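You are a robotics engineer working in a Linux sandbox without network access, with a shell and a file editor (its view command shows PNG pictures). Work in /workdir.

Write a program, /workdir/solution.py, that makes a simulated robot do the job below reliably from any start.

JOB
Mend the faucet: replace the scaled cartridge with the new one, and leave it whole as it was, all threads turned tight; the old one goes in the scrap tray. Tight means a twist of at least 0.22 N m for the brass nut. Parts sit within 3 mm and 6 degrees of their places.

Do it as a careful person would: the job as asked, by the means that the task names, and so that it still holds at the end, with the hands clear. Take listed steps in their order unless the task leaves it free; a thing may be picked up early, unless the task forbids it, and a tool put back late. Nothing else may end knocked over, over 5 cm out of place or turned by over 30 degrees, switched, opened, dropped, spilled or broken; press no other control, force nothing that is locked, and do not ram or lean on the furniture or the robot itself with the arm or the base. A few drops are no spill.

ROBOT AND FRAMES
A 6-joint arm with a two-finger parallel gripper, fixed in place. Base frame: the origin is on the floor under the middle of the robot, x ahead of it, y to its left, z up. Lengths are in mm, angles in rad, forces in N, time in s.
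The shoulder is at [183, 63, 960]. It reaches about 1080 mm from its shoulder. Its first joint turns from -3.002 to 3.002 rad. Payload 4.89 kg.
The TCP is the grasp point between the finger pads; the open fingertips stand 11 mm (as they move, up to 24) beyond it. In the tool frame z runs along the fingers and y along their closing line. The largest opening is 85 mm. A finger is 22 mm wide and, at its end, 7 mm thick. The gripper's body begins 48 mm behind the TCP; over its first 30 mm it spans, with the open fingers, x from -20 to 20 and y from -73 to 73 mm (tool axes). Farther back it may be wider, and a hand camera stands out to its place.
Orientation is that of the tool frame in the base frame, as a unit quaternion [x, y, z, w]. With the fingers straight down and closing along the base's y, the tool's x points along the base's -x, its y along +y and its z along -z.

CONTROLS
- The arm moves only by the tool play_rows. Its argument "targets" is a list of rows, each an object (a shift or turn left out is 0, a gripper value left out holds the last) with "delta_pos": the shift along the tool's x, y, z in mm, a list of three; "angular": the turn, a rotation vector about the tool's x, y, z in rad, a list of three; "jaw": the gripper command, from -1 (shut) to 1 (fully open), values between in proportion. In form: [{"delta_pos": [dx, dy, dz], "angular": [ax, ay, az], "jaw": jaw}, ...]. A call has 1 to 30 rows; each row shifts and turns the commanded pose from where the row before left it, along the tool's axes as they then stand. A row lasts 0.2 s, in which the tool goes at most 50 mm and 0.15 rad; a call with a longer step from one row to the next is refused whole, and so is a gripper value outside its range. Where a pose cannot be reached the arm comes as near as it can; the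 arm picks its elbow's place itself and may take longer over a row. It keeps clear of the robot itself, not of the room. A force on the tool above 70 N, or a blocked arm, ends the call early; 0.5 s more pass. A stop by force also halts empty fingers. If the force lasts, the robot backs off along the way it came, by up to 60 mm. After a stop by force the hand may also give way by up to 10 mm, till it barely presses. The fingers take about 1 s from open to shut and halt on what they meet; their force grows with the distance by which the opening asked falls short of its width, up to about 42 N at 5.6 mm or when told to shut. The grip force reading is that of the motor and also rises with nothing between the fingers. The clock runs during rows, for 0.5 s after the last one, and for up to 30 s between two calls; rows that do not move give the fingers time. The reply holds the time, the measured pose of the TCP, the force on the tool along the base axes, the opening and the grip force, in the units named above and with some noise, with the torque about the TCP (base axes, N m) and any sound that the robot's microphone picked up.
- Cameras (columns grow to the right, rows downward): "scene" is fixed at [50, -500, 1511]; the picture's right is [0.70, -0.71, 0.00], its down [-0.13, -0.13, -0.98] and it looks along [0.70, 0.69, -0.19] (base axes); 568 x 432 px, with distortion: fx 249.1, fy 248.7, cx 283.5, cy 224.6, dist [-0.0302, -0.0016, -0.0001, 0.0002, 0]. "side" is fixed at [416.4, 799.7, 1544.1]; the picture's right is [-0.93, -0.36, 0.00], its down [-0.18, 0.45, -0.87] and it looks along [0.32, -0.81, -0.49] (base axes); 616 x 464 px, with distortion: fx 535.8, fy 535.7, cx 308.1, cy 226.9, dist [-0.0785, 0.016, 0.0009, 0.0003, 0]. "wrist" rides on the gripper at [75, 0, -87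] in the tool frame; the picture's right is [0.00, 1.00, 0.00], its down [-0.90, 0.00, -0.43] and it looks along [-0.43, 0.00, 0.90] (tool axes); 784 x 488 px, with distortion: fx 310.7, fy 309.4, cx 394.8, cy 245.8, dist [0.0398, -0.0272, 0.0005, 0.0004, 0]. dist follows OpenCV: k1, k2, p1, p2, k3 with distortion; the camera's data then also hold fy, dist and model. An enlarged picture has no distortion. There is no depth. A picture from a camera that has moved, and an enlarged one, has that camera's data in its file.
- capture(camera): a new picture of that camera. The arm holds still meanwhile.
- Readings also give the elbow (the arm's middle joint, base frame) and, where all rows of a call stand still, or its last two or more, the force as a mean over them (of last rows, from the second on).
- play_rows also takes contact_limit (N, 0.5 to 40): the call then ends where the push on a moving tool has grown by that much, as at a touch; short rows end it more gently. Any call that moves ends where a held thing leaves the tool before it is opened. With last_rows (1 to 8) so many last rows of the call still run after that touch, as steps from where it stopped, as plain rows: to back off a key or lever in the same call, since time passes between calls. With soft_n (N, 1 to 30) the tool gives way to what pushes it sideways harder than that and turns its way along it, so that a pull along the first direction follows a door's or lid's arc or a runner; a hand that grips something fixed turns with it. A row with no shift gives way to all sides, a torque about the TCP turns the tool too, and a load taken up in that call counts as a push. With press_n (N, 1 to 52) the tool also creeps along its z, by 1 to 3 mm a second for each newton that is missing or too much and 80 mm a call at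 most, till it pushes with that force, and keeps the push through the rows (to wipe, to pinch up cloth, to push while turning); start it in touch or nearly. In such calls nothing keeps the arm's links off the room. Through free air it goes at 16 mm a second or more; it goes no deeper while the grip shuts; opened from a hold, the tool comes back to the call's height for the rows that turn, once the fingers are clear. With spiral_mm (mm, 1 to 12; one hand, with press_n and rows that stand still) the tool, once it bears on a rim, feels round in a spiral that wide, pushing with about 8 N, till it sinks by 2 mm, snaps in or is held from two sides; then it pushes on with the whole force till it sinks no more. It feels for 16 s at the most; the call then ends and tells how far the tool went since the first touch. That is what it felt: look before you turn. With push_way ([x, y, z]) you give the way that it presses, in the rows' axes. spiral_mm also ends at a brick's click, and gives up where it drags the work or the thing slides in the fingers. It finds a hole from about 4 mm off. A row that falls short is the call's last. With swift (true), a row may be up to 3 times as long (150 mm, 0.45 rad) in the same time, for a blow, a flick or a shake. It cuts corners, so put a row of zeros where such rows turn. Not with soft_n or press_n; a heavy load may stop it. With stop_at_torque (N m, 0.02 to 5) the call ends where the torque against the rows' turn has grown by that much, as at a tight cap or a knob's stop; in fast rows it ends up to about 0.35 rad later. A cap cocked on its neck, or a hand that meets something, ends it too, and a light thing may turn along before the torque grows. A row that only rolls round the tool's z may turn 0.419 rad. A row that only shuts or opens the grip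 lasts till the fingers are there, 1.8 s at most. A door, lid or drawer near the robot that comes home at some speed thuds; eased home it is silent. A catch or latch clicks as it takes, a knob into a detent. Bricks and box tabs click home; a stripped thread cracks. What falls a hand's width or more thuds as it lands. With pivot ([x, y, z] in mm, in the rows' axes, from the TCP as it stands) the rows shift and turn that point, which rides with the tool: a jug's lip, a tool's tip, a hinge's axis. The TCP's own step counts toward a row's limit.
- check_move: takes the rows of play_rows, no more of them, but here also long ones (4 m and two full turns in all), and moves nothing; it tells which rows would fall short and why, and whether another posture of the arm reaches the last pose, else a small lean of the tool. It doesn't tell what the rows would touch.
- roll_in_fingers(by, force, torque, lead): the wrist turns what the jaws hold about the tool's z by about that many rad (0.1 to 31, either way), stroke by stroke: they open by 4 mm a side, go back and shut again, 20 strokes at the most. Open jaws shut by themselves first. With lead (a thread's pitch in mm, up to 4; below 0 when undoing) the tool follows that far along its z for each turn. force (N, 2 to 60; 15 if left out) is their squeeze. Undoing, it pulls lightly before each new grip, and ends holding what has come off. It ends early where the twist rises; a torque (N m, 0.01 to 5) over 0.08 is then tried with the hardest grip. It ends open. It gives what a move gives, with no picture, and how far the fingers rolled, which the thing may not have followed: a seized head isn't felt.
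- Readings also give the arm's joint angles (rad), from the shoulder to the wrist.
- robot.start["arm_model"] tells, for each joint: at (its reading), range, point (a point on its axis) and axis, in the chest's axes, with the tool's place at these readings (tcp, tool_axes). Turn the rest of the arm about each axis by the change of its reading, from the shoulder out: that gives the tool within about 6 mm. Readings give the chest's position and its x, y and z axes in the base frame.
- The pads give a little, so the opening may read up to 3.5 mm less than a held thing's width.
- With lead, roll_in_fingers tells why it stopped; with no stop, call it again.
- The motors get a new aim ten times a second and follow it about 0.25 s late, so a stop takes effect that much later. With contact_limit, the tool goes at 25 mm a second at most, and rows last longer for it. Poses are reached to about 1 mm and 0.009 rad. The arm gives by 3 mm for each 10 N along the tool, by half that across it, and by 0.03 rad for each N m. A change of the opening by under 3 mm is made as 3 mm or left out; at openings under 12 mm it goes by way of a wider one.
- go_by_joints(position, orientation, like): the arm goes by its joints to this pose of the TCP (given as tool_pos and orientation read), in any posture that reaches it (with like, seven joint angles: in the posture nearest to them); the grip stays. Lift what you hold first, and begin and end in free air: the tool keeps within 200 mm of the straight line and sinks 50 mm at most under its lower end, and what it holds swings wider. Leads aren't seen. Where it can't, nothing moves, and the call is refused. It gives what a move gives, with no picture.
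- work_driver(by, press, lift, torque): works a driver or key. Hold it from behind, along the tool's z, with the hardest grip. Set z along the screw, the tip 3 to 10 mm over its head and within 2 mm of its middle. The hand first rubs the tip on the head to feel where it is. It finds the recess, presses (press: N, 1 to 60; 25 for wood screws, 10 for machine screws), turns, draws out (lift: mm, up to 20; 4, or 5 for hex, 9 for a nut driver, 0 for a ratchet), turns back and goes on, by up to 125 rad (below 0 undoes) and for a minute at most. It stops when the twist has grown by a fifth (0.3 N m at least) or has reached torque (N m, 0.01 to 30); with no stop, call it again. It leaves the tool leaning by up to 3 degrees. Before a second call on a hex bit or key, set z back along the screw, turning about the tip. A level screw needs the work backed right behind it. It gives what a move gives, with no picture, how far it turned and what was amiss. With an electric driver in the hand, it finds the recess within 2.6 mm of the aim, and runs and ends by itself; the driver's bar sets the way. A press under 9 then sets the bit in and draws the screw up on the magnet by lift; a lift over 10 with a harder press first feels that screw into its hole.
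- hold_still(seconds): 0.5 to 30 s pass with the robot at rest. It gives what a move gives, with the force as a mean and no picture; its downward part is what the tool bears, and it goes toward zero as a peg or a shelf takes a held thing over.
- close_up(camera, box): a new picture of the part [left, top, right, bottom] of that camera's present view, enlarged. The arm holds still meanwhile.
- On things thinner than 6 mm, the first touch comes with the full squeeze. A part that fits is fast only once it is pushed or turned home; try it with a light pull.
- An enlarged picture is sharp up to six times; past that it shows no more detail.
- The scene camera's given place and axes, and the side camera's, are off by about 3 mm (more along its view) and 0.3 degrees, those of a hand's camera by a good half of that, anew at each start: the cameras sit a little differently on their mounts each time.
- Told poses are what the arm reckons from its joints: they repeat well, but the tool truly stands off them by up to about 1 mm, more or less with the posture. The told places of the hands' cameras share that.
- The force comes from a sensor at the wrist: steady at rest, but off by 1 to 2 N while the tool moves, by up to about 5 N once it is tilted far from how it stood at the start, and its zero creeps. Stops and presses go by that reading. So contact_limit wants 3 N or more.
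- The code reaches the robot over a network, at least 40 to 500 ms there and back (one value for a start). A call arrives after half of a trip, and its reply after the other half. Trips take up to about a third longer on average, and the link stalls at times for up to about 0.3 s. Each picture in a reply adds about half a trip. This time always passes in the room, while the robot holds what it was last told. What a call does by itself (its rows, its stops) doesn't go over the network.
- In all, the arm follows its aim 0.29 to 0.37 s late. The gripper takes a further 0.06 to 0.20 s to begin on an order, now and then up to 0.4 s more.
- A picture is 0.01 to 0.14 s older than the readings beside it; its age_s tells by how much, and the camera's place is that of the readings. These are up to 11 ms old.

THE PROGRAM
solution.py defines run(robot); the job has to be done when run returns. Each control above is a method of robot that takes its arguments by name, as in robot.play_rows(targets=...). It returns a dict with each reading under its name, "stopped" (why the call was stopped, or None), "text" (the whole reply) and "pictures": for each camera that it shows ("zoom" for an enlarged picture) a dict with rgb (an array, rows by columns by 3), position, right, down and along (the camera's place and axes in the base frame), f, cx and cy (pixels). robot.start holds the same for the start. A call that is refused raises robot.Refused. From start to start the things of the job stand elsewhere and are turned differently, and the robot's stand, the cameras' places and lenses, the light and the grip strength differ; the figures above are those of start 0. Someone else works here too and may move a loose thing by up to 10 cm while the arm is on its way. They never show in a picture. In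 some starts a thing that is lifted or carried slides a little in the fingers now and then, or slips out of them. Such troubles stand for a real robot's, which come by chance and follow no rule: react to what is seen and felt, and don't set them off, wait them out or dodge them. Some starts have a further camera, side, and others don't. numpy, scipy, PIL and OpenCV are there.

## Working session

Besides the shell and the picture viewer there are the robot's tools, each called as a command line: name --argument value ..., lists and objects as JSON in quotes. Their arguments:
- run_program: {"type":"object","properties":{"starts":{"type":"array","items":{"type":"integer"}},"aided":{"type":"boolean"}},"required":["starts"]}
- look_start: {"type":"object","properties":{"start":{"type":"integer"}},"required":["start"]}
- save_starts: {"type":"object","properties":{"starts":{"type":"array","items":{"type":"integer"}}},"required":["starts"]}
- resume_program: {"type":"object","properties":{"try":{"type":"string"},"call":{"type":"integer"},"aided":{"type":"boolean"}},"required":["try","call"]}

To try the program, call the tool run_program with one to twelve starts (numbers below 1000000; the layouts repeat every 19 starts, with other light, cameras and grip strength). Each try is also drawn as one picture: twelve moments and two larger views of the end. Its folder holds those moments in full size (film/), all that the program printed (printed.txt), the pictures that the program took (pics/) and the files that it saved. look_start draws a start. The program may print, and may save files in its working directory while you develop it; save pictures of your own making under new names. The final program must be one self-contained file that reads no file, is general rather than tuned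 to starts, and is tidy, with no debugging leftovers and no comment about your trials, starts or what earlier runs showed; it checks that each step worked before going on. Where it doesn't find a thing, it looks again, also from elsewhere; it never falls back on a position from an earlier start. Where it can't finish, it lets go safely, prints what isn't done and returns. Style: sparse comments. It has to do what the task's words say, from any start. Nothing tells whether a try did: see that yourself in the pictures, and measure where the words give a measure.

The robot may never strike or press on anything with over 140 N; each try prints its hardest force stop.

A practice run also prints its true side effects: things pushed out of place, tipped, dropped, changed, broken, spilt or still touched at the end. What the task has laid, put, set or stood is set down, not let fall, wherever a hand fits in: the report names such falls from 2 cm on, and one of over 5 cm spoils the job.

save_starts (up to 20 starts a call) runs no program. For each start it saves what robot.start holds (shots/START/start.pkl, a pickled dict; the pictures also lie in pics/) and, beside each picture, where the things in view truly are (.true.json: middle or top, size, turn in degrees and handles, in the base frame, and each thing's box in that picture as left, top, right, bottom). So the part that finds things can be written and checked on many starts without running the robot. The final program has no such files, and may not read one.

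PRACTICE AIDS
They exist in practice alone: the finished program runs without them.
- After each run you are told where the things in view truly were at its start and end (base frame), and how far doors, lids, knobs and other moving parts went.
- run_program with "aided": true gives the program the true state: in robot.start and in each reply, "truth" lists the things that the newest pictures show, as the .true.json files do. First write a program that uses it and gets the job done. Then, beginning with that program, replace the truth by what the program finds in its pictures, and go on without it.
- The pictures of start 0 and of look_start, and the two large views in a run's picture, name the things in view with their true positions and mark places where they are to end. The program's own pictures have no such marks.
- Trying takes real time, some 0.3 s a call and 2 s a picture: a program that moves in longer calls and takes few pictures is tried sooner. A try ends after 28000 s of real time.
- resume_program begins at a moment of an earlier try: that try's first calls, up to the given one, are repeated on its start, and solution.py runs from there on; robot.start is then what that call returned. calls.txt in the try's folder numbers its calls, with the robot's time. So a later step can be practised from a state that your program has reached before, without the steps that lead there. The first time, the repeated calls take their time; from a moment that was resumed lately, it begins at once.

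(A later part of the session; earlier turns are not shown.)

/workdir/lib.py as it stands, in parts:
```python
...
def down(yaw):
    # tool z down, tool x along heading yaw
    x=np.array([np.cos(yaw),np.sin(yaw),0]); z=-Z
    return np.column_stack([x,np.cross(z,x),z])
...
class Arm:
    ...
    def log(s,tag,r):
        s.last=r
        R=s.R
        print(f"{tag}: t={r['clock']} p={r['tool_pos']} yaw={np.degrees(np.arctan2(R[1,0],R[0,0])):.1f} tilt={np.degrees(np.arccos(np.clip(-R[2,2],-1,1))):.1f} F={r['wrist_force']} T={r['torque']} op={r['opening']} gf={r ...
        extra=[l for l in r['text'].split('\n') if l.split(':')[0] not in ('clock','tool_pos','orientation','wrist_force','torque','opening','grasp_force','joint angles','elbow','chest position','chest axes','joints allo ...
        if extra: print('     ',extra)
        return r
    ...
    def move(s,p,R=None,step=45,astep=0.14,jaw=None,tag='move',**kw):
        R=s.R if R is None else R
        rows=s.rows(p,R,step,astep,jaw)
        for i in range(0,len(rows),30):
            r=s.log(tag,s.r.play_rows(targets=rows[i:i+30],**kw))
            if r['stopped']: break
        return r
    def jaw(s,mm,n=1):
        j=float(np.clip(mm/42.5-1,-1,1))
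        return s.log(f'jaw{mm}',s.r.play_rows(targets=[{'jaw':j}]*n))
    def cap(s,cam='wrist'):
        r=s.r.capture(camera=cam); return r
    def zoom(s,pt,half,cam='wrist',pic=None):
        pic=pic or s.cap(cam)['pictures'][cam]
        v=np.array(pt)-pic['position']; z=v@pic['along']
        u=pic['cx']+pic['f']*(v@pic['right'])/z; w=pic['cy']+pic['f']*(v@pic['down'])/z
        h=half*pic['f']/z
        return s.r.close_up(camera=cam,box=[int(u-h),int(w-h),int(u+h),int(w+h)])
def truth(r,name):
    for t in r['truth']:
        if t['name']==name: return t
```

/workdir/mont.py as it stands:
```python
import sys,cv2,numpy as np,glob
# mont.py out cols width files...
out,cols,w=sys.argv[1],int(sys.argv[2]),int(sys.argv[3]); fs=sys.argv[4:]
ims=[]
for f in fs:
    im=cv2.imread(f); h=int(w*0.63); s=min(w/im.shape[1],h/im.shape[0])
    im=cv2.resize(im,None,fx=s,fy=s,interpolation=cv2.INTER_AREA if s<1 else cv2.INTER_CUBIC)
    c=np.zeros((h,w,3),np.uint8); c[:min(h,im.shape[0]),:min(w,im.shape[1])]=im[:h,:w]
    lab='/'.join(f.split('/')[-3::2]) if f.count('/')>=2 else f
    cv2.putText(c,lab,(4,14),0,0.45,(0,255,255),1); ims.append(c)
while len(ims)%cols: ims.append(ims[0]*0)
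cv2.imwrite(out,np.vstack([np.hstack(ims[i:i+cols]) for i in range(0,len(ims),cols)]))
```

```bash
cd /workdir; d=$(ls -d runs/* | tail -1); echo $d; python3 mont.py my/m.png 2 784 $d/pics/*zoom.png; tail -3 $d/calls.txt; head -20 $d/printed.txt
```

```text
runs/007_start0
105 255.0 s capture
106 255.4 s capture
107 255.9 s close_up
move: t=138.3 p=[815.8, -69.8, 1049.7] yaw=15.1 tilt=0.2 F=[0.1, 0.0, 0.0] T=[0.0, 0.02, 0.01] op=85.1 gf=0.2 j6=2.609 stop=None
move: t=139.8 p=[814.6, -70.2, 1001.5] yaw=15.2 tilt=0.2 F=[-0.1, 0.0, 0.7] T=[0.0, -0.01, 0.04] op=85.1 gf=0.2 j6=2.606 stop=None
jaw0: t=142.4 p=[814.7, -70.6, 1002.0] yaw=14.9 tilt=0.1 F=[-0.9, 2.1, 2.1] T=[-0.01, 0.35, 0.17] op=46.5 gf=41.2 j6=2.609 stop=None
      ['mean force: [0.28, -0.1, 0.79]']
turn: t=144.0 p=[814.7, -70.6, 1002.0] yaw=15.6 tilt=0.1 F=[2.8, -1.7, -0.1] T=[0.64, 0.17, -0.08] op=46.5 gf=41.2 j6=2.599 stop=None
      ['mean force: [0.73, -0.06, 0.45]']
turn: t=145.6 p=[814.7, -70.6, 1002.0] yaw=16.6 tilt=0.1 F=[1.5, 0.6, -0.6] T=[0.36, 0.32, 0.06] op=46.5 gf=40.7 j6=2.581 stop=None
      ['mean force: [0.54, 0.17, 0.22]']
turn: t=147.2 p=[814.7, -70.6, 1002.0] yaw=17.7 tilt=0.1 F=[-0.7, 1.1, 1.3] T=[-0.57, 0.14, 0.1] op=46.5 gf=40.9 j6=2.562 stop=None
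      ['mean force: [0.56, 0.19, 0.51]']
turn: t=148.7 p=[814.7, -70.6, 1002.0] yaw=18.4 tilt=0.1 F=[1.4, 0.2, 0.0] T=[0.43, 0.15, -0.02] op=46.5 gf=41.3 j6=2.55 stop=None
      ['mean force: [0.33, 0.17, 0.64]']
turn: t=150.3 p=[814.7, -70.6, 1002.0] yaw=19.2 tilt=0.1 F=[1.5, -0.6, -0.3] T=[0.44, -0.01, -0.03] op=46.5 gf=41.8 j6=2.536 stop=None
      ['mean force: [0.35, 0.37, 0.25]']
turn: t=151.8 p=[814.7, -70.6, 1002.0] yaw=20.3 tilt=0.1 F=[1.3, -0.1, 0.1] T=[0.51, 0.03, 0.0] op=46.5 gf=41.0 j6=2.517 stop=None
      ['mean force: [0.13, 0.07, 0.49]']
turn: t=153.4 p=[814.7, -70.6, 1002.0] yaw=20.7 tilt=0.1 F=[0.9, -1.2, -0.1] T=[0.35, -0.1, -0.02] op=46.5 gf=40.7 j6=2.508 stop=None
      ['mean force: [0.24, 0.06, 0.51]']
turn: t=154.9 p=[814.7, -70.6, 1002.0] yaw=21.8 tilt=0.1 F=[1.0, 0.2, 0.3] T=[0.46, 0.16, 0.03] op=46.5 gf=41.1 j6=2.491 stop=None
      ['mean force: [0.41, -0.01, 0.84]']
```

```bash
cd /workdir; cat > solution.py <<'EOF'
import sys; sys.path.insert(0,'/workdir')
from lib import *
def tr(a,*names):
    r=a.cap()
    for n in names: print('   TRUE',truth(r,n))
def run(robot):
    a=Arm(robot)
    F=np.array([815,-70,0.]); N=np.array([738,-242,0.])
    for i in range(4):
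        r=a.log('roll',robot.roll_in_fingers(by=-2.5,force=40,lead=-2))
        print(r.keys())
        tr(a,'brass nut')
        if r['opening']<50: break
    a.zoom(a.p,45)
    a.jaw(0)
    a.move(a.p+[0,0,10],step=2,contact_limit=10)
    tr(a,'brass nut')
    robot.close_up(camera='side',box=[240,170,340,270])
EOF
```

```text
(no output)
```

resume_program --try "007_start0" --call 107 --aided true

```text
start 0: the program ran to its end; ended at 412 s after 14 calls; force stops 0; side effects: faucet nut is still touched; picture: runs/008_start0/film.png
truly, at the start (base frame, mm): new cartridge middle [738.0, -242.0, 917.0], turned 56.0 degrees; faucet dome middle [815.0, -70.0, 990.0], turned -90.0 degrees; faucet lever middle [815.0, -37.0, 1034.0], turned -90.0 degrees; scaled cartridge middle [815.0, -70.0, 995.0], turned -90.0 degrees; scrap tray top [800.0, 245.0, 884.0], turned 0.0 degrees
truly, at the end (base frame, mm): new cartridge middle [738.0, -242.0, 917.0], turned 56.0 degrees; faucet dome middle [860.0, -230.0, 896.0], turned -90.0 degrees; brass nut middle [815.0, -70.0, 1003.0], turned 135.0 degrees; faucet lever middle [820.0, -365.0, 898.0], turned -90.0 degrees; scaled cartridge middle [815.0, -70.0, 995.0], turned -90.0 degrees; scrap tray top [800.0, 245.0, 884.0], turned 0.0 degrees; kitchen faucet middle [815.0, -5.0, 942.0], turned -90.0 degrees; toe kick panel middle [1000.0, -20.0, 888.0], turned -90.0 degrees; left batten screw middle [984.0, -250.0, 910.0], slid to 22.0 (shut 0.0, open 22.0); charged battery gauge button middle [1097.0, 45.0, 895.0], slid to -0.0 (shut 0.0, open 2.0); scrap tray middle [800.0, 245.0, 894.0], turned 0.0 degrees; left cleat screw middle [1086.0, -261.0, 932.0], slid to 0.0 (shut 0.0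, open 22.0); glue block middle [1010.0, 200.0, 897.0], turned -85.0 degrees; salvaged batten middle [980.0, -360.0, 899.0], turned -92.0 degrees; charged battery middle [1158.0, 60.0, 906.0], turned 177.0 degrees; middle cleat screw middle [1090.0, -360.0, 932.0], slid to 0.0 (shut 0.0, open 22.0)
truly, parts that move: charged battery gauge button slides from 0 (shut) to 2 (open) mm: -0 at the start, -0 to -0 on the way, -0 at the end; glue gun trigger slides from 0 (shut) to 12 (open) mm: -0 at the start, -0 to -0 on the way, -0 at the end; right batten screw slides from 0 (shut) to 22 (open) mm: 22 at the start, 22 to 22 on the way, 22 at the end; glue gun switch turns from -25 (shut) to 25 (open) degrees: -25 at the start, -25 to -25 on the way, -25 at the end; left cleat screw slides from 0 (shut) to 22 (open) mm: 0 at the start, 0 to 0 on the way, 0 at the end; left batten screw slides from 0 (shut) to 22 (open) mm: 22 at the start, 22 to 22 on the way, 22 at the end; middle cleat screw slides from 0 (shut) to 22 (open) mm: 0 at the start, 0 to 0 on the way, 0 at the end
 [815.0, -70.0, 993.0], 'size': [48.0, 48.0, 23.0], 'yaw': 135.0, 'tilt': 0, 'foot_top_z': [982.0, 1005.0]}
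roll: t=323.5 p=[814.7, -70.5, 1009.1] yaw=-176.3 tilt=0.2 F=[0.5, 0.4, 0.1] T=[-0.07, 0.07, 0.04] op=69.6 gf=0.0 j6=-0.335 stop=it turns too hard, or the strokes slip, at about 1.16 N m
      ['mean force: [0.58, 0.49, 0.27]', 'fingers rolled: -0.314', 'strokes: 2', 'stopped: it turns too hard, or the strokes slip, at about 1.16 N m']
dict_keys(['stopped', 'text', 'clock', 'tool_pos', 'orientation', 'wrist_force', 'mean force', 'torque', 'opening', 'grasp_force', 'joint angles', 'elbow', 'chest position', 'chest axes', 'fingers rolled', 'strokes', 'truth', 'pictures'])
   TRUE {'name': 'brass nut', 'centre': [815.0, -70.0, 993.0], 'size': [48.0, 48.0, 23.0], 'yaw': 131.0, 'tilt': 0, 'foot_top_z': [982.0, 1005.0]}
roll: t=363.9 p=[815.3, -69.6, 1010.0] yaw=-92.3 tilt=0.3 F=[0.2, -0.2, -0.1] T=[0.02, 0.04, 0.02] op=71.0 gf=0.0 j6=-1.799 stop=None
      ['mean force: [0.12, -0.14, -0.06]', 'fingers rolled: -2.496', 'strokes: 5']
dict_keys(['stopped', 'text', 'clock', 'tool_pos', 'orientation', 'wrist_force', 'mean force', 'torque', 'opening', 'grasp_force', 'joint angles', 'elbow', 'chest position', 'chest axes', 'fingers rolled', 'strokes', 'truth', 'pictures'])
   TRUE {'name': 'brass nut', 'centre': [815.0, -70.0, 993.0], 'size': [48.0, 48.0, 23.0], 'yaw': 135.0, 'tilt': 0, 'foot_top_z': [982.0, 1005.0]}
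roll: t=405.1 p=[815.4, -69.9, 1010.5] yaw=-128.6 tilt=0.5 F=[0.1, 0.4, -0.5] T=[-0.04, 0.03, 0.03] op=70.0 gf=0.1 j6=-1.164 stop=None
      ['mean force: [0.11, 0.15, -0.35]', 'fingers rolled: -2.496', 'strokes: 4']
dict_keys(['stopped', 'text', 'clock', 'tool_pos', 'orientation', 'wrist_force', 'mean force', 'torque', 'opening', 'grasp_force', 'joint angles', 'elbow', 'chest position', 'chest axes', 'fingers rolled', 'strokes', 'truth', 'pictures'])
   TRUE {'name': 'brass nut', 'centre': [815.0, -70.0, 993.0], 'size': [48.0, 48.0, 23.0], 'yaw': 135.0, 'tilt': 0, 'foot_top_z': [982.0, 1005.0]}
jaw0: t=408.9 p=[815.3, -70.3, 1010.6] yaw=-128.6 tilt=0.5 F=[0.3, 0.4, -0.1] T=[-0.03, 0.06, 0.01] op=47.5 gf=40.9 j6=-1.164 stop=None
      ['mean force: [0.1, 0.19, -0.19]']
move: t=410.8 p=[815.2, -70.0, 1020.7] yaw=-128.6 tilt=0.5 F=[0.4, 0.4, -0.9] T=[-0.04, 0.07, -0.01] op=47.5 gf=40.9 j6=-1.164 stop=None
   TRUE {'name': 'brass nut', 'centre': [815.0, -70.0, 1003.0], 'size': [48.0, 48.0, 23.0], 'yaw': 135.0, 'tilt': 0, 'foot_top_z': [992.0, 1015.0]}
```

```bash
cd /workdir; d=$(ls -d runs/* | tail -1); echo $d; python3 mont.py my/m.png 2 784 $d/pics/*zoom.png runs/007_start0/pics/*zoom.png; tail -3 $d/calls.txt; head -4 $d/printed.txt
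```

```text
runs/008_start0
119 410.8 s play_rows
120 411.1 s capture
121 411.6 s close_up
roll: t=298.8 p=[814.6, -70.1, 1008.3] yaw=-64.4 tilt=0.5 F=[0.6, 0.0, -0.2] T=[0.02, 0.09, 0.02] op=71.3 gf=0.1 j6=-2.292 stop=None
      ['mean force: [0.6, 0.06, 0.01]', 'fingers rolled: -2.496', 'strokes: 4']
dict_keys(['stopped', 'text', 'clock', 'tool_pos', 'orientation', 'wrist_force', 'mean force', 'torque', 'opening', 'grasp_force', 'joint angles', 'elbow', 'chest position', 'chest axes', 'fingers rolled', 'strokes', 'truth', 'pictures'])
   TRUE {'name': 'brass nut', 'centre': [815.0, -70.0, 993.0], 'size': [48.0, 48.0, 23.0], 'yaw': 135.0, 'tilt': 0, 'foot_top_z': [982.0, 1005.0]}
```

View /workdir/my/m.png

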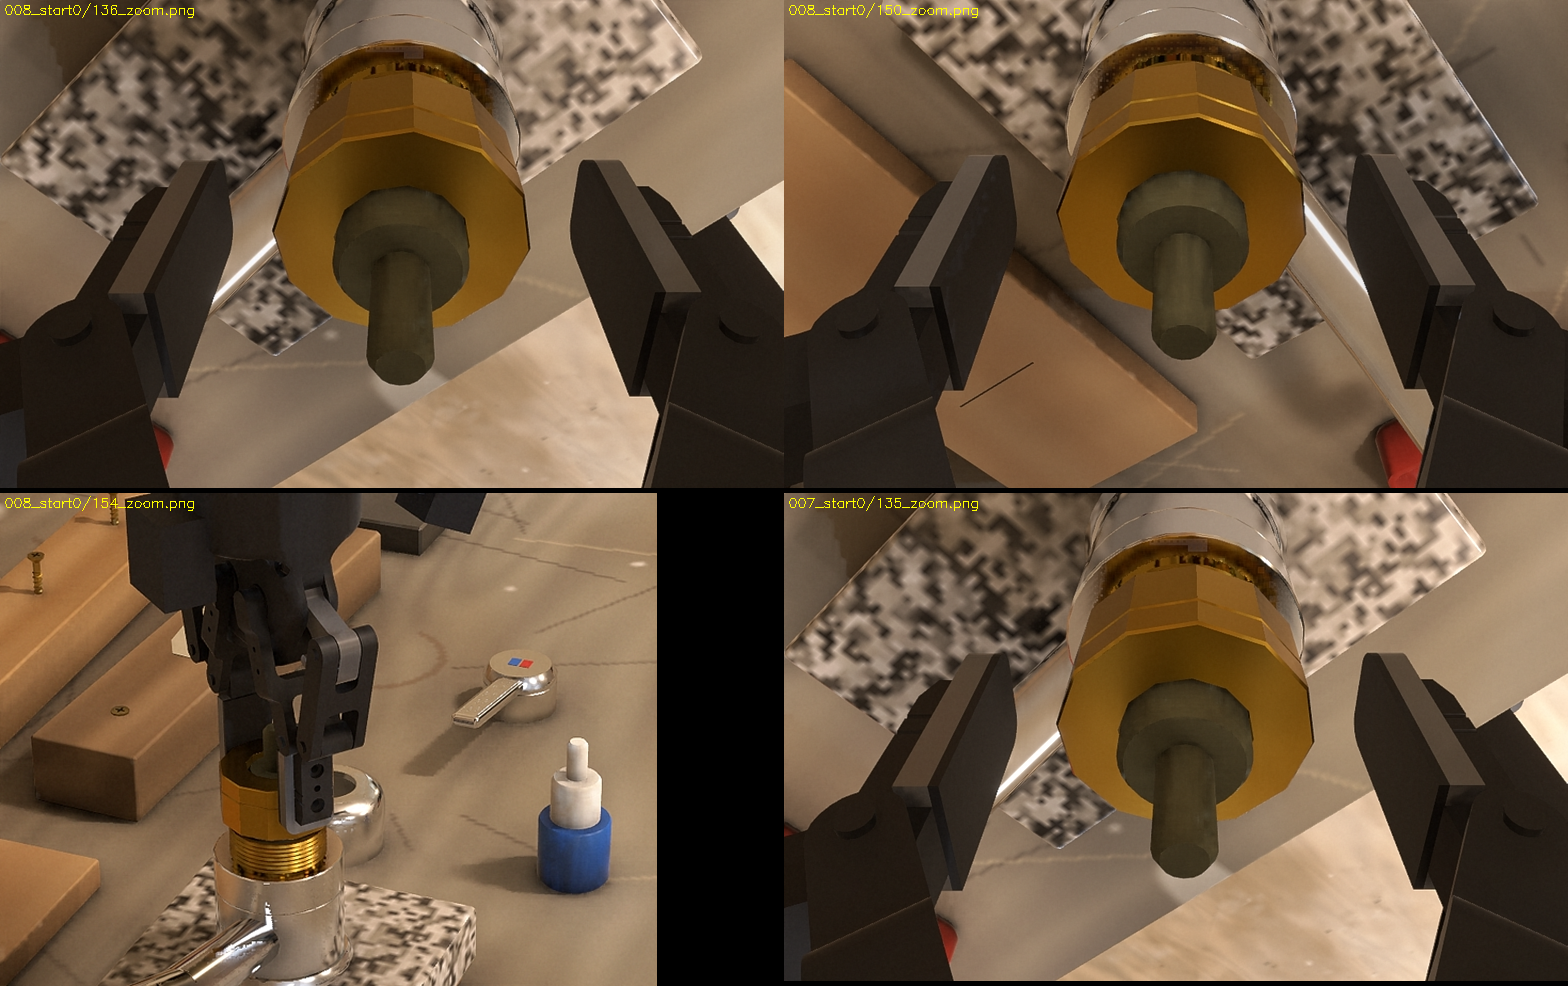

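```bash
cd /workdir; cat > solution.py <<'EOF'
import sys; sys.path.insert(0,'/workdir')
from lib import *
def tr(a,*names):
    r=a.cap()
    for n in names: print('   TRUE',truth(r,n))
def run(robot):
    a=Arm(robot)
    F=np.array([815,-70,0.]); N=np.array([738,-242,0.])
    a.move(a.p+[0,0,60],step=10)
    a.log('hold',robot.hold_still(seconds=1))
    a.zoom(a.p,45)
    P=np.array([715,-150,0.])
    a.move(P+[0,0,1070],down(np.pi))
    a.move(P+[0,0,920],down(np.pi),step=25)
    a.move(P+[0,0,890],step=2,contact_limit=4,tag='touch')
    a.jaw(85)
    a.move(P+[0,0,950],step=25)
    r=a.zoom(P+[0,0,900],45); print(truth(r,'brass nut'))
    a.move(P+[0,0,1070])
    a.move(F+[0,0,1070],down(np.pi))
    a.move(F+[0,0,1050],down(np.pi))
    a.zoom(F+[0,0,990],45)
    robot.close_up(camera='side',box=[240,190,340,270])
    a.jaw(45)
    a.move(F+[0,0,1021],down(np.pi),step=10,contact_limit=6)
    a.jaw(0)
    for i in range(4):
        a.log('pull',robot.play_rows(targets=[{'delta_pos':[0,0,-1.5]}]*2))
    a.log('pull',robot.play_rows(targets=[{'delta_pos':[0,0,-5]}]*13))
    a.log('hold',robot.hold_still(seconds=1))
    tr(a,'scaled cartridge')
    a.zoom(a.p,45)
    robot.close_up(camera='side',box=[240,170,340,270])
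    T=np.array([780,245,0.])
    a.move(T+[0,0,1080],down(np.pi))
    a.move(T+[0,0,960],down(np.pi),step=25)
    a.move(T+[0,0,930],step=2,contact_limit=4,tag='touch')
    a.jaw(85)
    a.move(T+[0,0,1000],step=25)
    r=a.zoom(T+[0,0,900],60); print(truth(r,'scaled cartridge'))
    a.move(T+[0,0,1070])
    a.move(F+[0,0,1070],down(np.pi))
    a.move(F+[50,0,1040],down(np.pi))
    a.zoom(F+[0,0,980],35)
    a.move(F+[0,0,1020],down(np.pi))
    a.zoom(F+[0,0,980],35)
    robot.close_up(camera='side',box=[240,190,340,270])
    a.move(F+[0,0,1070],down(np.pi))
EOF
```

```text
(no output)
```

resume_program --try "008_start0" --call 121 --aided true

```text
start 0: the program ran to its end; ended at 476 s after 47 calls; force stops 0; side effects: none; picture: runs/009_start0/film.png
truly, at the start (base frame, mm): new cartridge middle [738.0, -242.0, 917.0], turned 56.0 degrees; faucet dome middle [815.0, -70.0, 990.0], turned -90.0 degrees; faucet lever middle [815.0, -37.0, 1034.0], turned -90.0 degrees; scaled cartridge middle [815.0, -70.0, 995.0], turned -90.0 degrees; scrap tray top [800.0, 245.0, 884.0], turned 0.0 degrees
truly, at the end (base frame, mm): new cartridge middle [738.0, -242.0, 917.0], turned 56.0 degrees; faucet dome middle [860.0, -230.0, 896.0], turned -90.0 degrees; brass nut middle [714.0, -150.0, 892.0], turned 84.0 degrees; faucet lever middle [820.0, -365.0, 898.0], turned -90.0 degrees; scaled cartridge middle [780.0, 245.0, 921.0], turned -90.0 degrees; scrap tray top [800.0, 245.0, 884.0], turned 0.0 degrees; kitchen faucet middle [815.0, -5.0, 942.0], turned -90.0 degrees; toe kick panel middle [1000.0, -20.0, 888.0], turned -90.0 degrees; left batten screw middle [984.0, -250.0, 910.0], slid to 22.0 (shut 0.0, open 22.0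); charged battery gauge button middle [1097.0, 45.0, 895.0], slid to -0.0 (shut 0.0, open 2.0); scrap tray middle [800.0, 245.0, 894.0], turned 0.0 degrees; glue block middle [1010.0, 200.0, 897.0], turned -85.0 degrees; salvaged batten middle [980.0, -360.0, 899.0], turned -92.0 degrees; charged battery middle [1158.0, 60.0, 906.0], turned 177.0 degrees; hanging cleat middle [1090.0, -360.0, 899.0], turned -88.0 degrees; glue gun trigger middle [1251.0, -159.0, 1015.0], slid to -0.0 (shut 0.0, open 12.0)
truly, parts that move: charged battery gauge button slides from 0 (shut) to 2 (open) mm: -0 at the start, -0 to -0 on the way, -0 at the end; glue gun trigger slides from 0 (shut) to 12 (open) mm: -0 at the start, -0 to -0 on the way, -0 at the end; glue gun switch turns from -25 (shut) to 25 (open) degrees: -25 at the start, -25 to -25 on the way, -25 at the end; left batten screw slides from 0 (shut) to 22 (open) mm: 22 at the start, 22 to 22 on the way, 22 at the end; middle cleat screw slides from 0 (shut) to 22 (open) mm: 0 at the start, 0 to 0 on the way, 0 at the end; left cleat screw slides from 0 (shut) to 22 (open) mm: 0 at the start, 0 to 0 on the way, 0 at the end; vice jaw slides from 0 (shut) to 80 (open) mm: -0 at the start, -0 to -0 on the way, -0 at the end; vice screw bar turns from 0 (shut) to 200 (open) degrees: -0 at the start, -0 to -0 on the way, -0 at the end
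, 0.2, -0.4] T=[-0.03, 0.08, 0.0] op=24.1 gf=41.9 j6=-0.271 stop=None
pull: t=447.1 p=[815.7, -70.2, 1033.2] yaw=-179.9 tilt=0.4 F=[0.9, 0.4, -0.8] T=[-0.04, 0.16, 0.0] op=24.1 gf=41.7 j6=-0.271 stop=None
pull: t=450.6 p=[815.5, -70.3, 1097.2] yaw=-179.9 tilt=0.4 F=[0.5, 0.0, -0.1] T=[0.03, 0.09, 0.0] op=24.1 gf=41.7 j6=-0.271 stop=None
hold: t=452.4 p=[815.5, -70.3, 1097.4] yaw=-179.9 tilt=0.4 F=[0.5, 0.2, -0.4] T=[-0.02, 0.08, 0.0] op=24.1 gf=42.2 j6=-0.271 stop=None
      ['mean force: [0.28, 0.18, -0.34]']
   TRUE {'name': 'scaled cartridge', 'centre': [815.0, -70.0, 1072.0], 'size': [35.0, 35.0, 74.0], 'yaw': -90.0, 'tilt': 0, 'foot_top_z': [1035.0, 1109.0]}
move: t=456.8 p=[779.9, 245.7, 1081.0] yaw=-179.9 tilt=0.0 F=[0.2, 0.1, -0.9] T=[0.01, 0.03, 0.02] op=24.1 gf=42.0 j6=0.148 stop=None
move: t=458.8 p=[779.7, 244.6, 959.8] yaw=-179.9 tilt=0.1 F=[0.3, 0.3, -0.1] T=[-0.04, 0.04, 0.04] op=24.1 gf=42.1 j6=0.148 stop=None
touch: t=461.5 p=[780.0, 244.4, 946.7] yaw=-179.9 tilt=0.0 F=[0.7, 0.2, 0.5] T=[-0.01, 0.08, 0.04] op=24.1 gf=41.7 j6=0.148 stop=stopped in row 10: the force on the tool changed by as much as was asked; the commanded pose now lies on the row's line, as far along as the tool got
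      ["stopped in row 10: the force on the tool changed by as much as was asked; the commanded pose now lies on the row's line, as far along as the tool got"]
jaw85: t=463.4 p=[779.9, 244.4, 946.7] yaw=-179.9 tilt=0.0 F=[0.9, 0.3, 0.5] T=[-0.04, 0.13, 0.04] op=85.1 gf=0.1 j6=0.148 stop=None
      ['mean force: [0.71, 0.22, 0.31]']
move: t=465.0 p=[780.3, 245.3, 1000.4] yaw=-179.9 tilt=0.0 F=[0.2, 0.5, 0.1] T=[-0.06, 0.05, 0.01] op=85.1 gf=0.0 j6=0.148 stop=None
{'name': 'scaled cartridge', 'centre': [780.0, 245.0, 921.0], 'size': [35.0, 35.0, 74.0], 'yaw': -90.0, 'tilt': 0, 'foot_top_z': [884.0, 958.0]}
move: t=467.2 p=[778.7, 244.7, 1069.8] yaw=-179.9 tilt=0.0 F=[0.5, 0.2, -0.7] T=[-0.01, 0.07, 0.0] op=85.1 gf=0.0 j6=0.148 stop=None
move: t=469.8 p=[815.2, -69.7, 1069.0] yaw=-179.9 tilt=0.2 F=[0.5, 0.3, 0.0] T=[-0.05, 0.08, 0.03] op=85.1 gf=0.0 j6=-0.272 stop=None
move: t=471.2 p=[864.8, -69.9, 1040.2] yaw=179.7 tilt=0.1 F=[-0.1, 0.3, -0.6] T=[-0.03, 0.0, 0.03] op=85.1 gf=0.0 j6=-0.246 stop=None
move: t=473.5 p=[814.6, -70.2, 1019.9] yaw=-179.9 tilt=0.5 F=[1.0, 0.1, -0.8] T=[0.0, 0.17, 0.03] op=85.1 gf=0.0 j6=-0.272 stop=None
move: t=476.2 p=[815.2, -70.2, 1070.0] yaw=-179.9 tilt=0.2 F=[0.7, 0.2, -0.2] T=[-0.01, 0.13, 0.01] op=85.1 gf=0.0 j6=-0.272 stop=None
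```

```bash
cd /workdir; d=$(ls -d runs/* | tail -1); echo $d; python3 mont.py my/m.png 3 660 $(ls $d/pics/*zoom.png | tail -10); tail -3 $d/calls.txt; cut -c1-170 $d/printed.txt | grep -v "stopped in row.*\]$" | head -30
```

```text
runs/009_start0
166 474.2 s close_up
167 474.7 s close_up
168 476.2 s play_rows
move: t=414.1 p=[814.8, -70.0, 1080.5] yaw=-128.6 tilt=0.5 F=[0.6, 0.0, -1.0] T=[0.0, 0.11, 0.0] op=47.5 gf=41.4 j6=-1.164 stop=None
hold: t=415.9 p=[814.9, -70.0, 1080.6] yaw=-128.6 tilt=0.5 F=[0.9, 0.1, -1.1] T=[-0.01, 0.13, 0.0] op=47.5 gf=41.2 j6=-1.164 stop=None
      ['mean force: [0.66, 0.05, -1.11]']
move: t=419.2 p=[714.8, -150.2, 1070.3] yaw=180.0 tilt=0.2 F=[0.6, 0.4, -0.5] T=[-0.06, 0.12, 0.03] op=47.5 gf=41.2 j6=-0.428 stop=None
move: t=421.7 p=[714.5, -150.3, 919.7] yaw=-179.9 tilt=0.3 F=[0.4, 0.6, -0.7] T=[-0.07, 0.07, 0.04] op=47.5 gf=41.7 j6=-0.428 stop=None
touch: t=424.2 p=[714.7, -150.5, 908.9] yaw=-179.9 tilt=0.4 F=[0.3, 0.1, 0.5] T=[0.0, 0.02, 0.03] op=47.5 gf=41.2 j6=-0.428 stop=stopped in row 8: the force on the tool c
jaw85: t=426.2 p=[714.7, -150.5, 909.0] yaw=-179.9 tilt=0.4 F=[0.2, 0.1, 0.5] T=[-0.03, 0.05, 0.04] op=85.1 gf=0.0 j6=-0.428 stop=None
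      ['mean force: [0.06, 0.2, 0.42]']
move: t=427.5 p=[715.1, -149.6, 949.5] yaw=-179.9 tilt=0.4 F=[0.4, 0.2, -0.4] T=[-0.01, 0.08, 0.02] op=85.1 gf=0.1 j6=-0.426 stop=None
{'name': 'brass nut', 'centre': [714.0, -150.0, 892.0], 'size': [48.0, 48.0, 23.0], 'yaw': 84.0, 'tilt': 0, 'foot_top_z': [880.0, 903.0]}
move: t=430.1 p=[714.7, -150.2, 1070.2] yaw=-179.9 tilt=0.3 F=[0.4, 0.4, -0.6] T=[-0.05, 0.07, 0.01] op=85.1 gf=0.1 j6=-0.428 stop=None
move: t=432.5 p=[814.5, -71.1, 1070.6] yaw=-179.9 tilt=0.2 F=[0.1, 0.1, 0.1] T=[0.01, 0.04, 0.04] op=85.1 gf=0.1 j6=-0.274 stop=None
move: t=434.6 p=[815.3, -68.9, 1050.1] yaw=179.7 tilt=0.2 F=[0.7, -0.1, -0.6] T=[0.02, 0.11, 0.03] op=85.1 gf=0.1 j6=-0.262 stop=None
jaw45: t=437.8 p=[815.4, -68.9, 1050.1] yaw=179.7 tilt=0.2 F=[0.7, -0.2, -0.4] T=[0.04, 0.11, 0.03] op=45.2 gf=0.0 j6=-0.262 stop=None
      ['mean force: [0.46, -0.05, -0.64]']
move: t=439.9 p=[815.5, -70.6, 1020.7] yaw=-179.9 tilt=0.4 F=[1.0, 0.4, 0.4] T=[-0.05, 0.17, 0.02] op=45.2 gf=0.0 j6=-0.271 stop=None
jaw0: t=441.6 p=[815.5, -70.3, 1020.7] yaw=-179.9 tilt=0.4 F=[0.7, 0.2, 0.4] T=[0.0, 0.12, 0.02] op=24.1 gf=41.7 j6=-0.271 stop=None
      ['mean force: [0.93, 0.04, 0.35]']
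pull: t=443.0 p=[815.5, -70.3, 1023.6] yaw=-179.9 tilt=0.4 F=[0.3, 0.2, -0.6] T=[-0.01, 0.06, 0.03] op=24.1 gf=41.9 j6=-0.271 stop=None
pull: t=444.3 p=[815.1, -70.1, 1027.0] yaw=-179.9 tilt=0.4 F=[0.6, 0.2, -0.6] T=[-0.03, 0.1, 0.01] op=24.1 gf=41.8 j6=-0.271 stop=None
pull: t=445.7 p=[815.5, -70.3, 1029.4] yaw=-179.9 tilt=0.4 F=[0.4, 0.2, -0.4] T=[-0.03, 0.08, 0.0] op=24.1 gf=41.9 j6=-0.271 stop=None
pull: t=447.1 p=[815.7, -70.2, 1033.2] yaw=-179.9 tilt=0.4 F=[0.9, 0.4, -0.8] T=[-0.04, 0.16, 0.0] op=24.1 gf=41.7 j6=-0.271 stop=None
pull: t=450.6 p=[815.5, -70.3, 1097.2] yaw=-179.9 tilt=0.4 F=[0.5, 0.0, -0.1] T=[0.03, 0.09, 0.0] op=24.1 gf=41.7 j6=-0.271 stop=None
hold: t=452.4 p=[815.5, -70.3, 1097.4] yaw=-179.9 tilt=0.4 F=[0.5, 0.2, -0.4] T=[-0.02, 0.08, 0.0] op=24.1 gf=42.2 j6=-0.271 stop=None
      ['mean force: [0.28, 0.18, -0.34]']
   TRUE {'name': 'scaled cartridge', 'centre': [815.0, -70.0, 1072.0], 'size': [35.0, 35.0, 74.0], 'yaw': -90.0, 'tilt': 0, 'foot_top_z': [1035.0, 1109.0]}
move: t=456.8 p=[779.9, 245.7, 1081.0] yaw=-179.9 tilt=0.0 F=[0.2, 0.1, -0.9] T=[0.01, 0.03, 0.02] op=24.1 gf=42.0 j6=0.148 stop=None
move: t=458.8 p=[779.7, 244.6, 959.8] yaw=-179.9 tilt=0.1 F=[0.3, 0.3, -0.1] T=[-0.04, 0.04, 0.04] op=24.1 gf=42.1 j6=0.148 stop=None
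touch: t=461.5 p=[780.0, 244.4, 946.7] yaw=-179.9 tilt=0.0 F=[0.7, 0.2, 0.5] T=[-0.01, 0.08, 0.04] op=24.1 gf=41.7 j6=0.148 stop=stopped in row 10: the force on the tool 
jaw85: t=463.4 p=[779.9, 244.4, 946.7] yaw=-179.9 tilt=0.0 F=[0.9, 0.3, 0.5] T=[-0.04, 0.13, 0.04] op=85.1 gf=0.1 j6=0.148 stop=None
```

View /workdir/my/m.png

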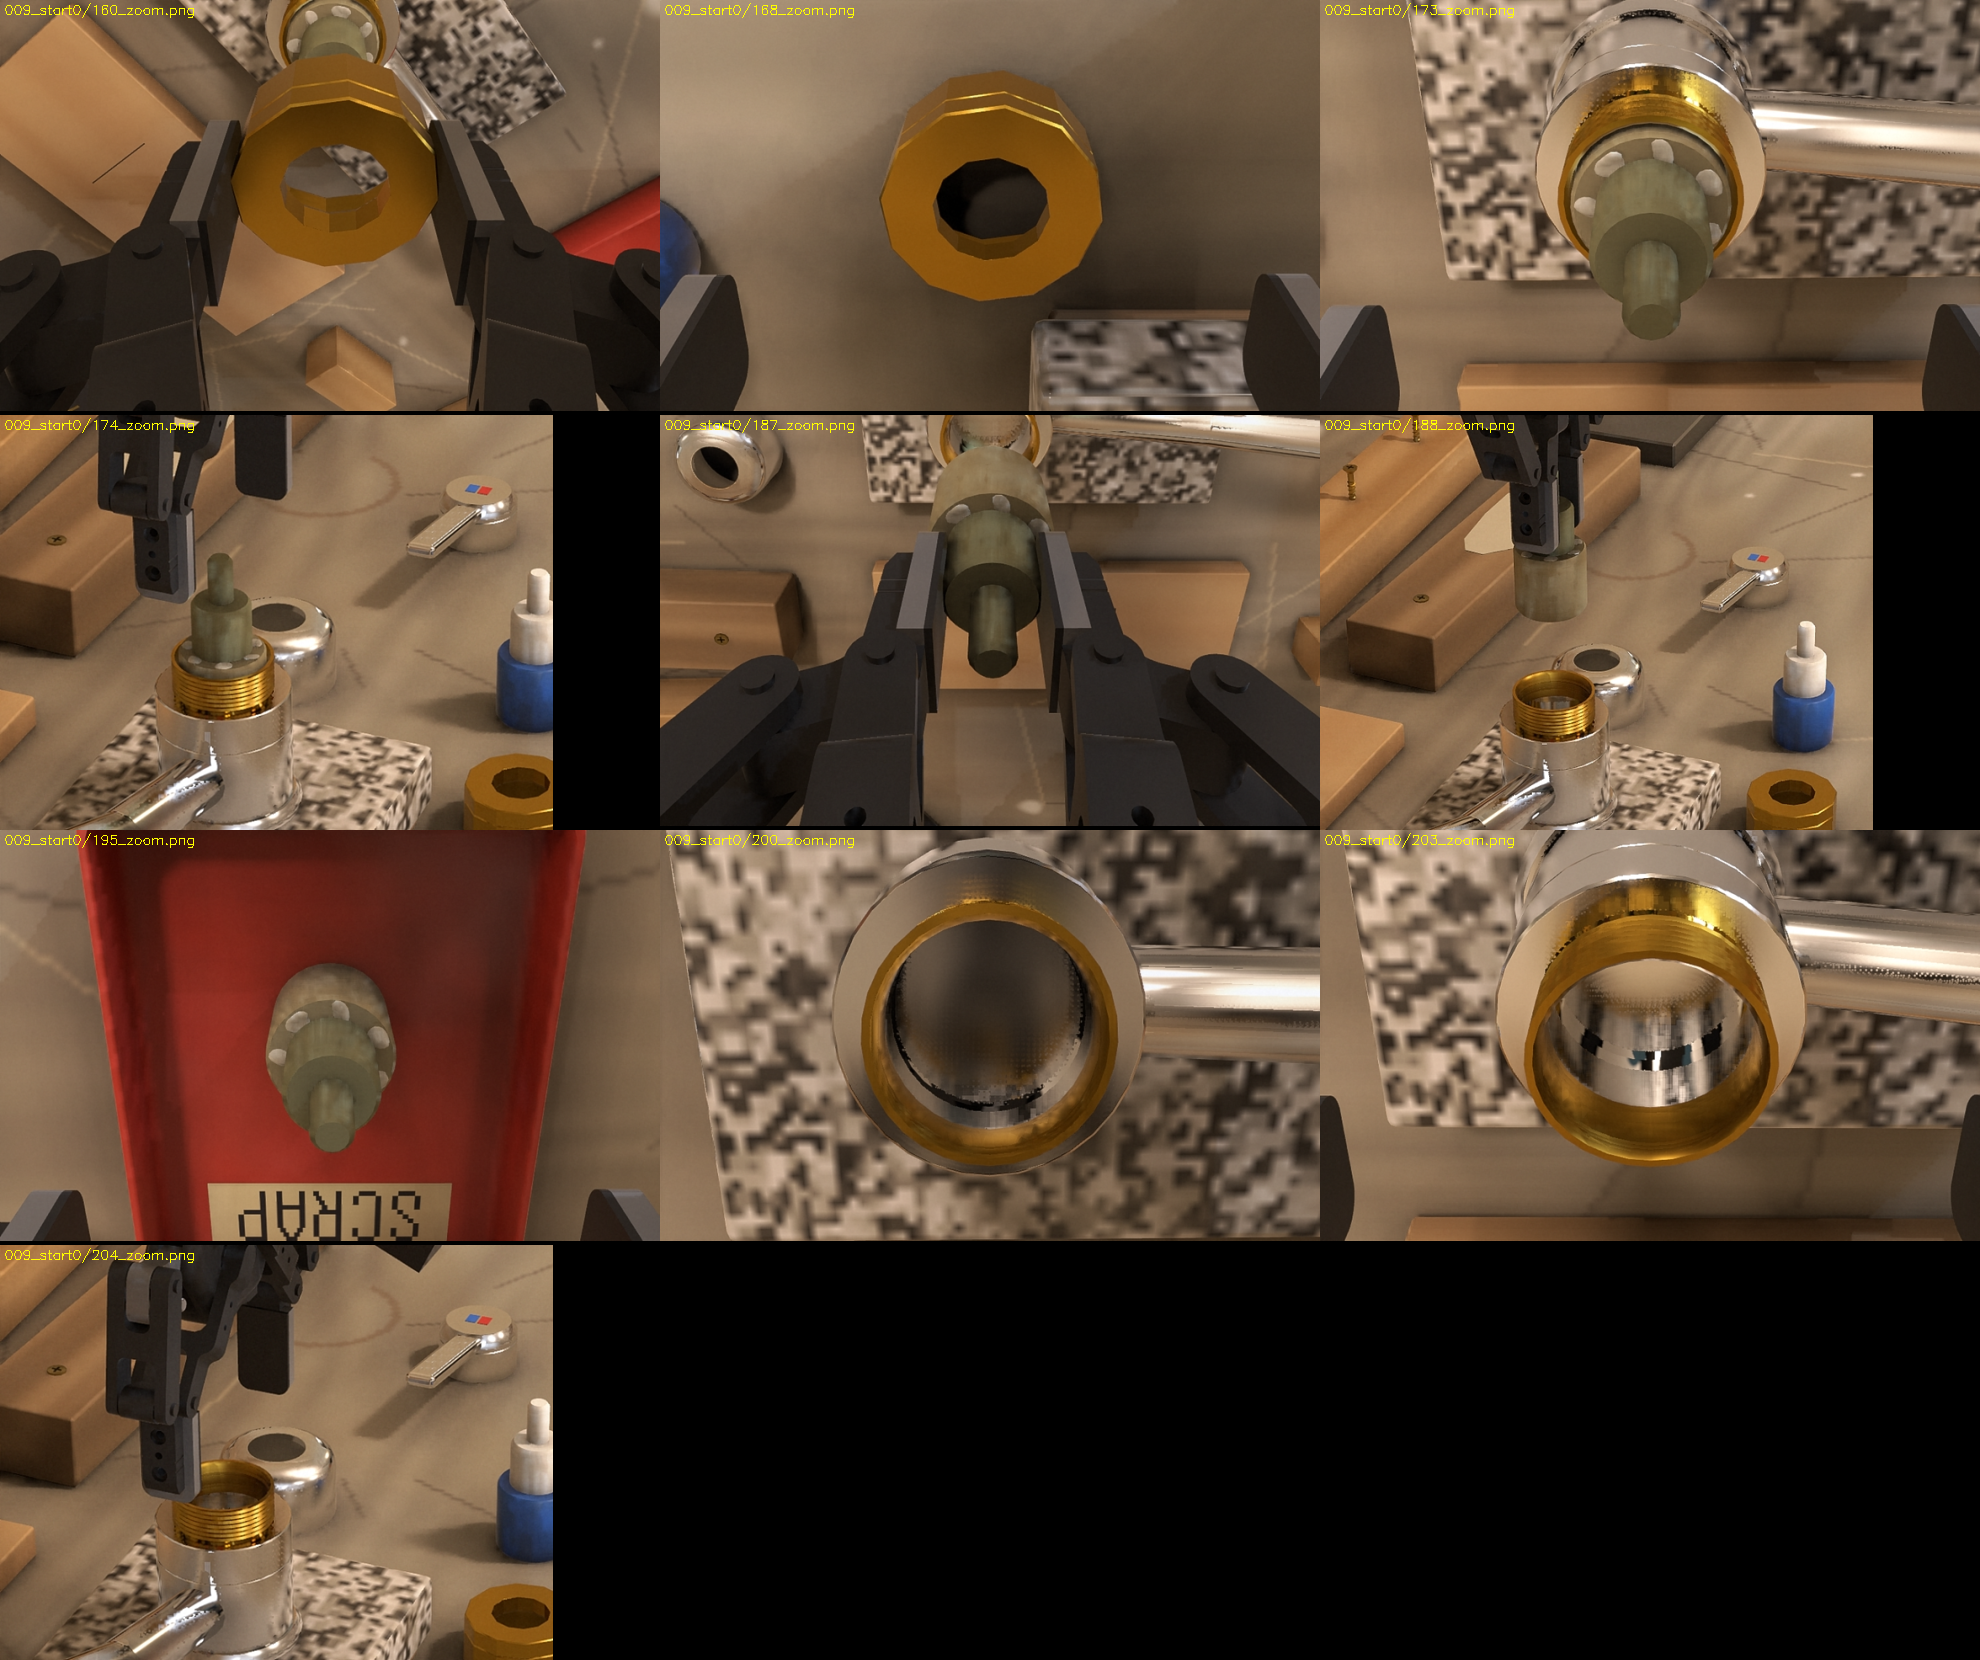

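```bash
cd /workdir; cat > solution.py <<'EOF'
import sys; sys.path.insert(0,'/workdir')
from lib import *
def tr(a,*names):
    r=a.cap()
    for n in names: print('   TRUE',truth(r,n))
def run(robot):
    a=Arm(robot)
    F=np.array([815,-70,0.]); N=np.array([738,-242,0.])
    D=down(np.pi)
    a.move(N+[0,0,1070],D)
    a.move(N+[0,0,990],D,jaw=0.2)
    a.move(N+[0,0,943],D,step=15)
    a.jaw(0)
    a.move(N+[0,0,1075],D,step=25)
    a.move(F+[0,0,1075],D)
    a.zoom(a.p,45)
    a.move(F+[0,0,1060],D,step=5)
    tr(a,'new cartridge')
    a.move(F+[0,0,1010],D,step=3,contact_limit=6)
    tr(a,'new cartridge')
    a.jaw(60)
    a.move(F+[0,0,1060],D,step=15,jaw=1)
    a.zoom(F+[0,0,990],45)
    tr(a,'new cartridge')
    P=np.array([714,-150,0.])
    D=down(np.radians(84+15+90))
    a.move(P+[0,0,1060],D)
    a.move(P+[0,0,950],D)
    a.move(P+[0,0,906],D,step=15)
    a.jaw(0)
    a.move(P+[0,0,1065],D,step=25)
    a.move(F+[0,0,1065],down(np.radians(315)))
    a.move(F+[0,0,1060],step=3)
    tr(a,'brass nut')
    a.move(F+[0,0,1000],step=3,contact_limit=6)
    tr(a,'brass nut')
EOF
```

```text
(no output)
```

resume_program --try "009_start0" --call 168 --aided true

```text
start 0: the program ran to its end; ended at 517 s after 27 calls; force stops 0; side effects: faucet nut is still touched; picture: runs/010_start0/film.png
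truly, at the start (base frame, mm): new cartridge middle [738.0, -242.0, 917.0], turned 56.0 degrees; faucet dome middle [815.0, -70.0, 990.0], turned -90.0 degrees; faucet lever middle [815.0, -37.0, 1034.0], turned -90.0 degrees; scaled cartridge middle [815.0, -70.0, 995.0], turned -90.0 degrees; scrap tray top [800.0, 245.0, 884.0], turned 0.0 degrees
truly, at the end (base frame, mm): new cartridge middle [819.0, -54.0, 1013.0], turned 61.0 degrees; faucet dome middle [860.0, -230.0, 896.0], turned -90.0 degrees; brass nut middle [816.0, -69.0, 1043.0], turned -151.0 degrees; faucet lever middle [820.0, -365.0, 898.0], turned -90.0 degrees; scaled cartridge middle [780.0, 245.0, 921.0], turned -90.0 degrees; scrap tray top [800.0, 245.0, 884.0], turned 0.0 degrees; kitchen faucet middle [815.0, -5.0, 942.0], turned -90.0 degrees; toe kick panel middle [1000.0, -20.0, 888.0], turned -90.0 degrees; charged battery gauge button middle [1097.0, 45.0, 895.0], slid to -0.0 (shut 0.0, open 2.0); scrap tray middle [800.0, 245.0, 894.0], turned 0.0 degrees; glue block middle [1010.0, 200.0, 897.0], turned -85.0 degrees; salvaged batten middle [980.0, -360.0, 899.0], turned -92.0 degrees; charged battery middle [1158.0, 60.0, 906.0], turned 177.0 degrees; hanging cleat middle [1090.0, -360.0, 899.0], turned -88.0 degrees; glue gun trigger middle [1251.0, -159.0, 1015.0], slid to -0.0 (shut 0.0, open 12.0)
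truly, parts that move: left batten screw slides from 0 (shut) to 22 (open) mm: 22 at the start, 22 to 22 on the way, 22 at the end; charged battery gauge button slides from 0 (shut) to 2 (open) mm: -0 at the start, -0 to -0 on the way, -0 at the end; left cleat screw slides from 0 (shut) to 22 (open) mm: 0 at the start, 0 to 0 on the way, 0 at the end; vice jaw slides from 0 (shut) to 80 (open) mm: -0 at the start, -0 to -0 on the way, -0 at the end; vice screw bar turns from 0 (shut) to 200 (open) degrees: -0 at the start, -0 to -0 on the way, -0 at the end; middle cleat screw slides from 0 (shut) to 22 (open) mm: 0 at the start, 0 to 0 on the way, 0 at the end; glue gun trigger slides from 0 (shut) to 12 (open) mm: -0 at the start, -0 to -0 on the way, -0 at the end; right batten screw slides from 0 (shut) to 22 (open) mm: 22 at the start, 22 to 22 on the way, 22 at the end
tool got
      ["stopped in row 7: the force on the tool changed by as much as was asked; the commanded pose now lies on the row's line, as far along as the tool got"]
   TRUE {'name': 'new cartridge', 'centre': [814.0, -70.0, 1020.0], 'size': [35.0, 35.0, 74.0], 'yaw': 56.0, 'tilt': 0, 'foot_top_z': [983.0, 1057.0]}
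jaw60: t=496.8 p=[814.9, -69.6, 1047.6] yaw=-179.9 tilt=0.1 F=[0.7, -0.2, 0.0] T=[0.03, 0.11, 0.03] op=60.4 gf=0.1 j6=-0.272 stop=None
      ['mean force: [0.55, 0.03, -0.66]']
move: t=497.9 p=[814.9, -69.7, 1060.1] yaw=179.7 tilt=0.1 F=[0.2, 0.2, -0.5] T=[-0.04, 0.04, -0.01] op=85.1 gf=0.0 j6=-0.264 stop=None
   TRUE {'name': 'new cartridge', 'centre': [814.0, -70.0, 1020.0], 'size': [35.0, 35.0, 74.0], 'yaw': 56.0, 'tilt': 0, 'foot_top_z': [983.0, 1057.0]}
move: t=501.1 p=[714.1, -150.3, 1059.7] yaw=-171.1 tilt=0.1 F=[0.8, 0.2, 0.0] T=[-0.02, 0.13, 0.0] op=85.1 gf=0.0 j6=-0.583 stop=None
move: t=502.6 p=[714.0, -149.9, 950.1] yaw=-171.1 tilt=0.1 F=[0.6, -0.1, 0.0] T=[0.03, 0.07, 0.04] op=85.1 gf=0.2 j6=-0.581 stop=None
move: t=504.2 p=[714.3, -150.2, 905.5] yaw=-171.1 tilt=0.1 F=[0.5, 0.0, -0.3] T=[0.0, 0.08, 0.04] op=85.1 gf=0.0 j6=-0.583 stop=None
jaw0: t=506.8 p=[714.3, -150.2, 905.5] yaw=-170.8 tilt=0.1 F=[0.2, 0.3, 0.0] T=[-0.03, 0.04, 0.04] op=46.5 gf=41.2 j6=-0.586 stop=None
      ['mean force: [0.37, 0.15, -0.03]']
move: t=509.2 p=[713.3, -150.0, 1065.3] yaw=-170.8 tilt=0.1 F=[0.0, 0.1, -0.6] T=[0.0, 0.0, 0.01] op=46.5 gf=41.4 j6=-0.588 stop=None
move: t=513.3 p=[815.0, -70.5, 1065.7] yaw=-45.2 tilt=0.4 F=[0.1, -0.1, -0.9] T=[0.02, 0.02, 0.01] op=46.5 gf=40.9 j6=-2.625 stop=None
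move: t=514.7 p=[815.4, -69.6, 1059.9] yaw=-45.2 tilt=0.4 F=[1.0, 0.5, -0.4] T=[-0.06, 0.15, 0.02] op=46.5 gf=41.4 j6=-2.623 stop=None
   TRUE {'name': 'brass nut', 'centre': [815.0, -70.0, 1046.0], 'size': [48.0, 48.0, 23.0], 'yaw': -151.0, 'tilt': 0, 'foot_top_z': [1034.0, 1058.0]}
move: t=516.8 p=[815.4, -69.1, 1057.4] yaw=-45.3 tilt=0.4 F=[0.5, 0.6, 0.3] T=[0.07, 0.05, 0.02] op=46.5 gf=41.2 j6=-2.621 stop=stopped in row 4: the force on the tool changed by as much as was asked; the commanded pose now lies on the row's line, as far along as the tool got
      ["stopped in row 4: the force on the tool changed by as much as was asked; the commanded pose now lies on the row's line, as far along as the tool got"]
   TRUE {'name': 'brass nut', 'centre': [816.0, -69.0, 1043.0], 'size': [48.0, 48.0, 23.0], 'yaw': -151.0, 'tilt': 0, 'foot_top_z': [1032.0, 1055.0]}
```

```bash
cd /workdir; d=$(ls -d runs/* | tail -1); echo $d; python3 mont.py my/m.png 2 660 $(ls $d/pics/*zoom.png | tail -2); tail -3 $d/calls.txt; cut -c1-170 $d/printed.txt | grep -v "stopped in row.*\]$" | head -12
```

```text
runs/010_start0
193 515.0 s capture
194 516.8 s play_rows
195 517.1 s capture
move: t=478.1 p=[737.8, -242.5, 1069.2] yaw=-179.8 tilt=0.3 F=[0.2, -0.5, 0.0] T=[0.08, 0.05, 0.03] op=85.1 gf=0.1 j6=-0.534 stop=None
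move: t=479.5 p=[737.7, -241.7, 989.8] yaw=179.7 tilt=0.3 F=[0.3, 0.3, 0.3] T=[-0.03, 0.06, 0.04] op=51.2 gf=0.0 j6=-0.524 stop=None
move: t=481.2 p=[738.5, -242.6, 943.2] yaw=-179.8 tilt=0.4 F=[0.5, 0.3, -0.4] T=[-0.02, 0.09, 0.03] op=51.2 gf=0.0 j6=-0.534 stop=None
jaw0: t=483.2 p=[738.5, -242.6, 943.4] yaw=-179.8 tilt=0.3 F=[0.5, 0.4, -0.1] T=[-0.05, 0.09, 0.04] op=23.8 gf=41.9 j6=-0.532 stop=None
      ['mean force: [0.41, 0.28, -0.14]']
move: t=485.4 p=[737.6, -241.1, 1074.6] yaw=179.7 tilt=0.2 F=[0.8, 0.3, -0.9] T=[-0.04, 0.13, 0.01] op=23.8 gf=42.3 j6=-0.524 stop=None
move: t=488.2 p=[814.4, -71.4, 1076.0] yaw=-179.9 tilt=0.3 F=[0.3, -0.2, -0.6] T=[0.03, 0.04, 0.02] op=23.8 gf=41.8 j6=-0.276 stop=None
move: t=491.8 p=[815.4, -69.0, 1059.5] yaw=-179.9 tilt=0.3 F=[0.7, 0.5, -0.5] T=[-0.05, 0.12, 0.03] op=23.8 gf=41.8 j6=-0.271 stop=None
   TRUE {'name': 'new cartridge', 'centre': [815.0, -69.0, 1033.0], 'size': [35.0, 35.0, 74.0], 'yaw': 56.0, 'tilt': 0, 'foot_top_z': [996.0, 1070.0]}
move: t=494.5 p=[814.6, -69.6, 1046.6] yaw=-179.9 tilt=0.1 F=[0.5, 0.3, -2.4] T=[-0.03, -0.03, 0.04] op=23.8 gf=42.4 j6=-0.272 stop=stopped in row 7: the force on the too
   TRUE {'name': 'new cartridge', 'centre': [814.0, -70.0, 1020.0], 'size': [35.0, 35.0, 74.0], 'yaw': 56.0, 'tilt': 0, 'foot_top_z': [983.0, 1057.0]}
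jaw60: t=496.8 p=[814.9, -69.6, 1047.6] yaw=-179.9 tilt=0.1 F=[0.7, -0.2, 0.0] T=[0.03, 0.11, 0.03] op=60.4 gf=0.1 j6=-0.272 stop=None
```

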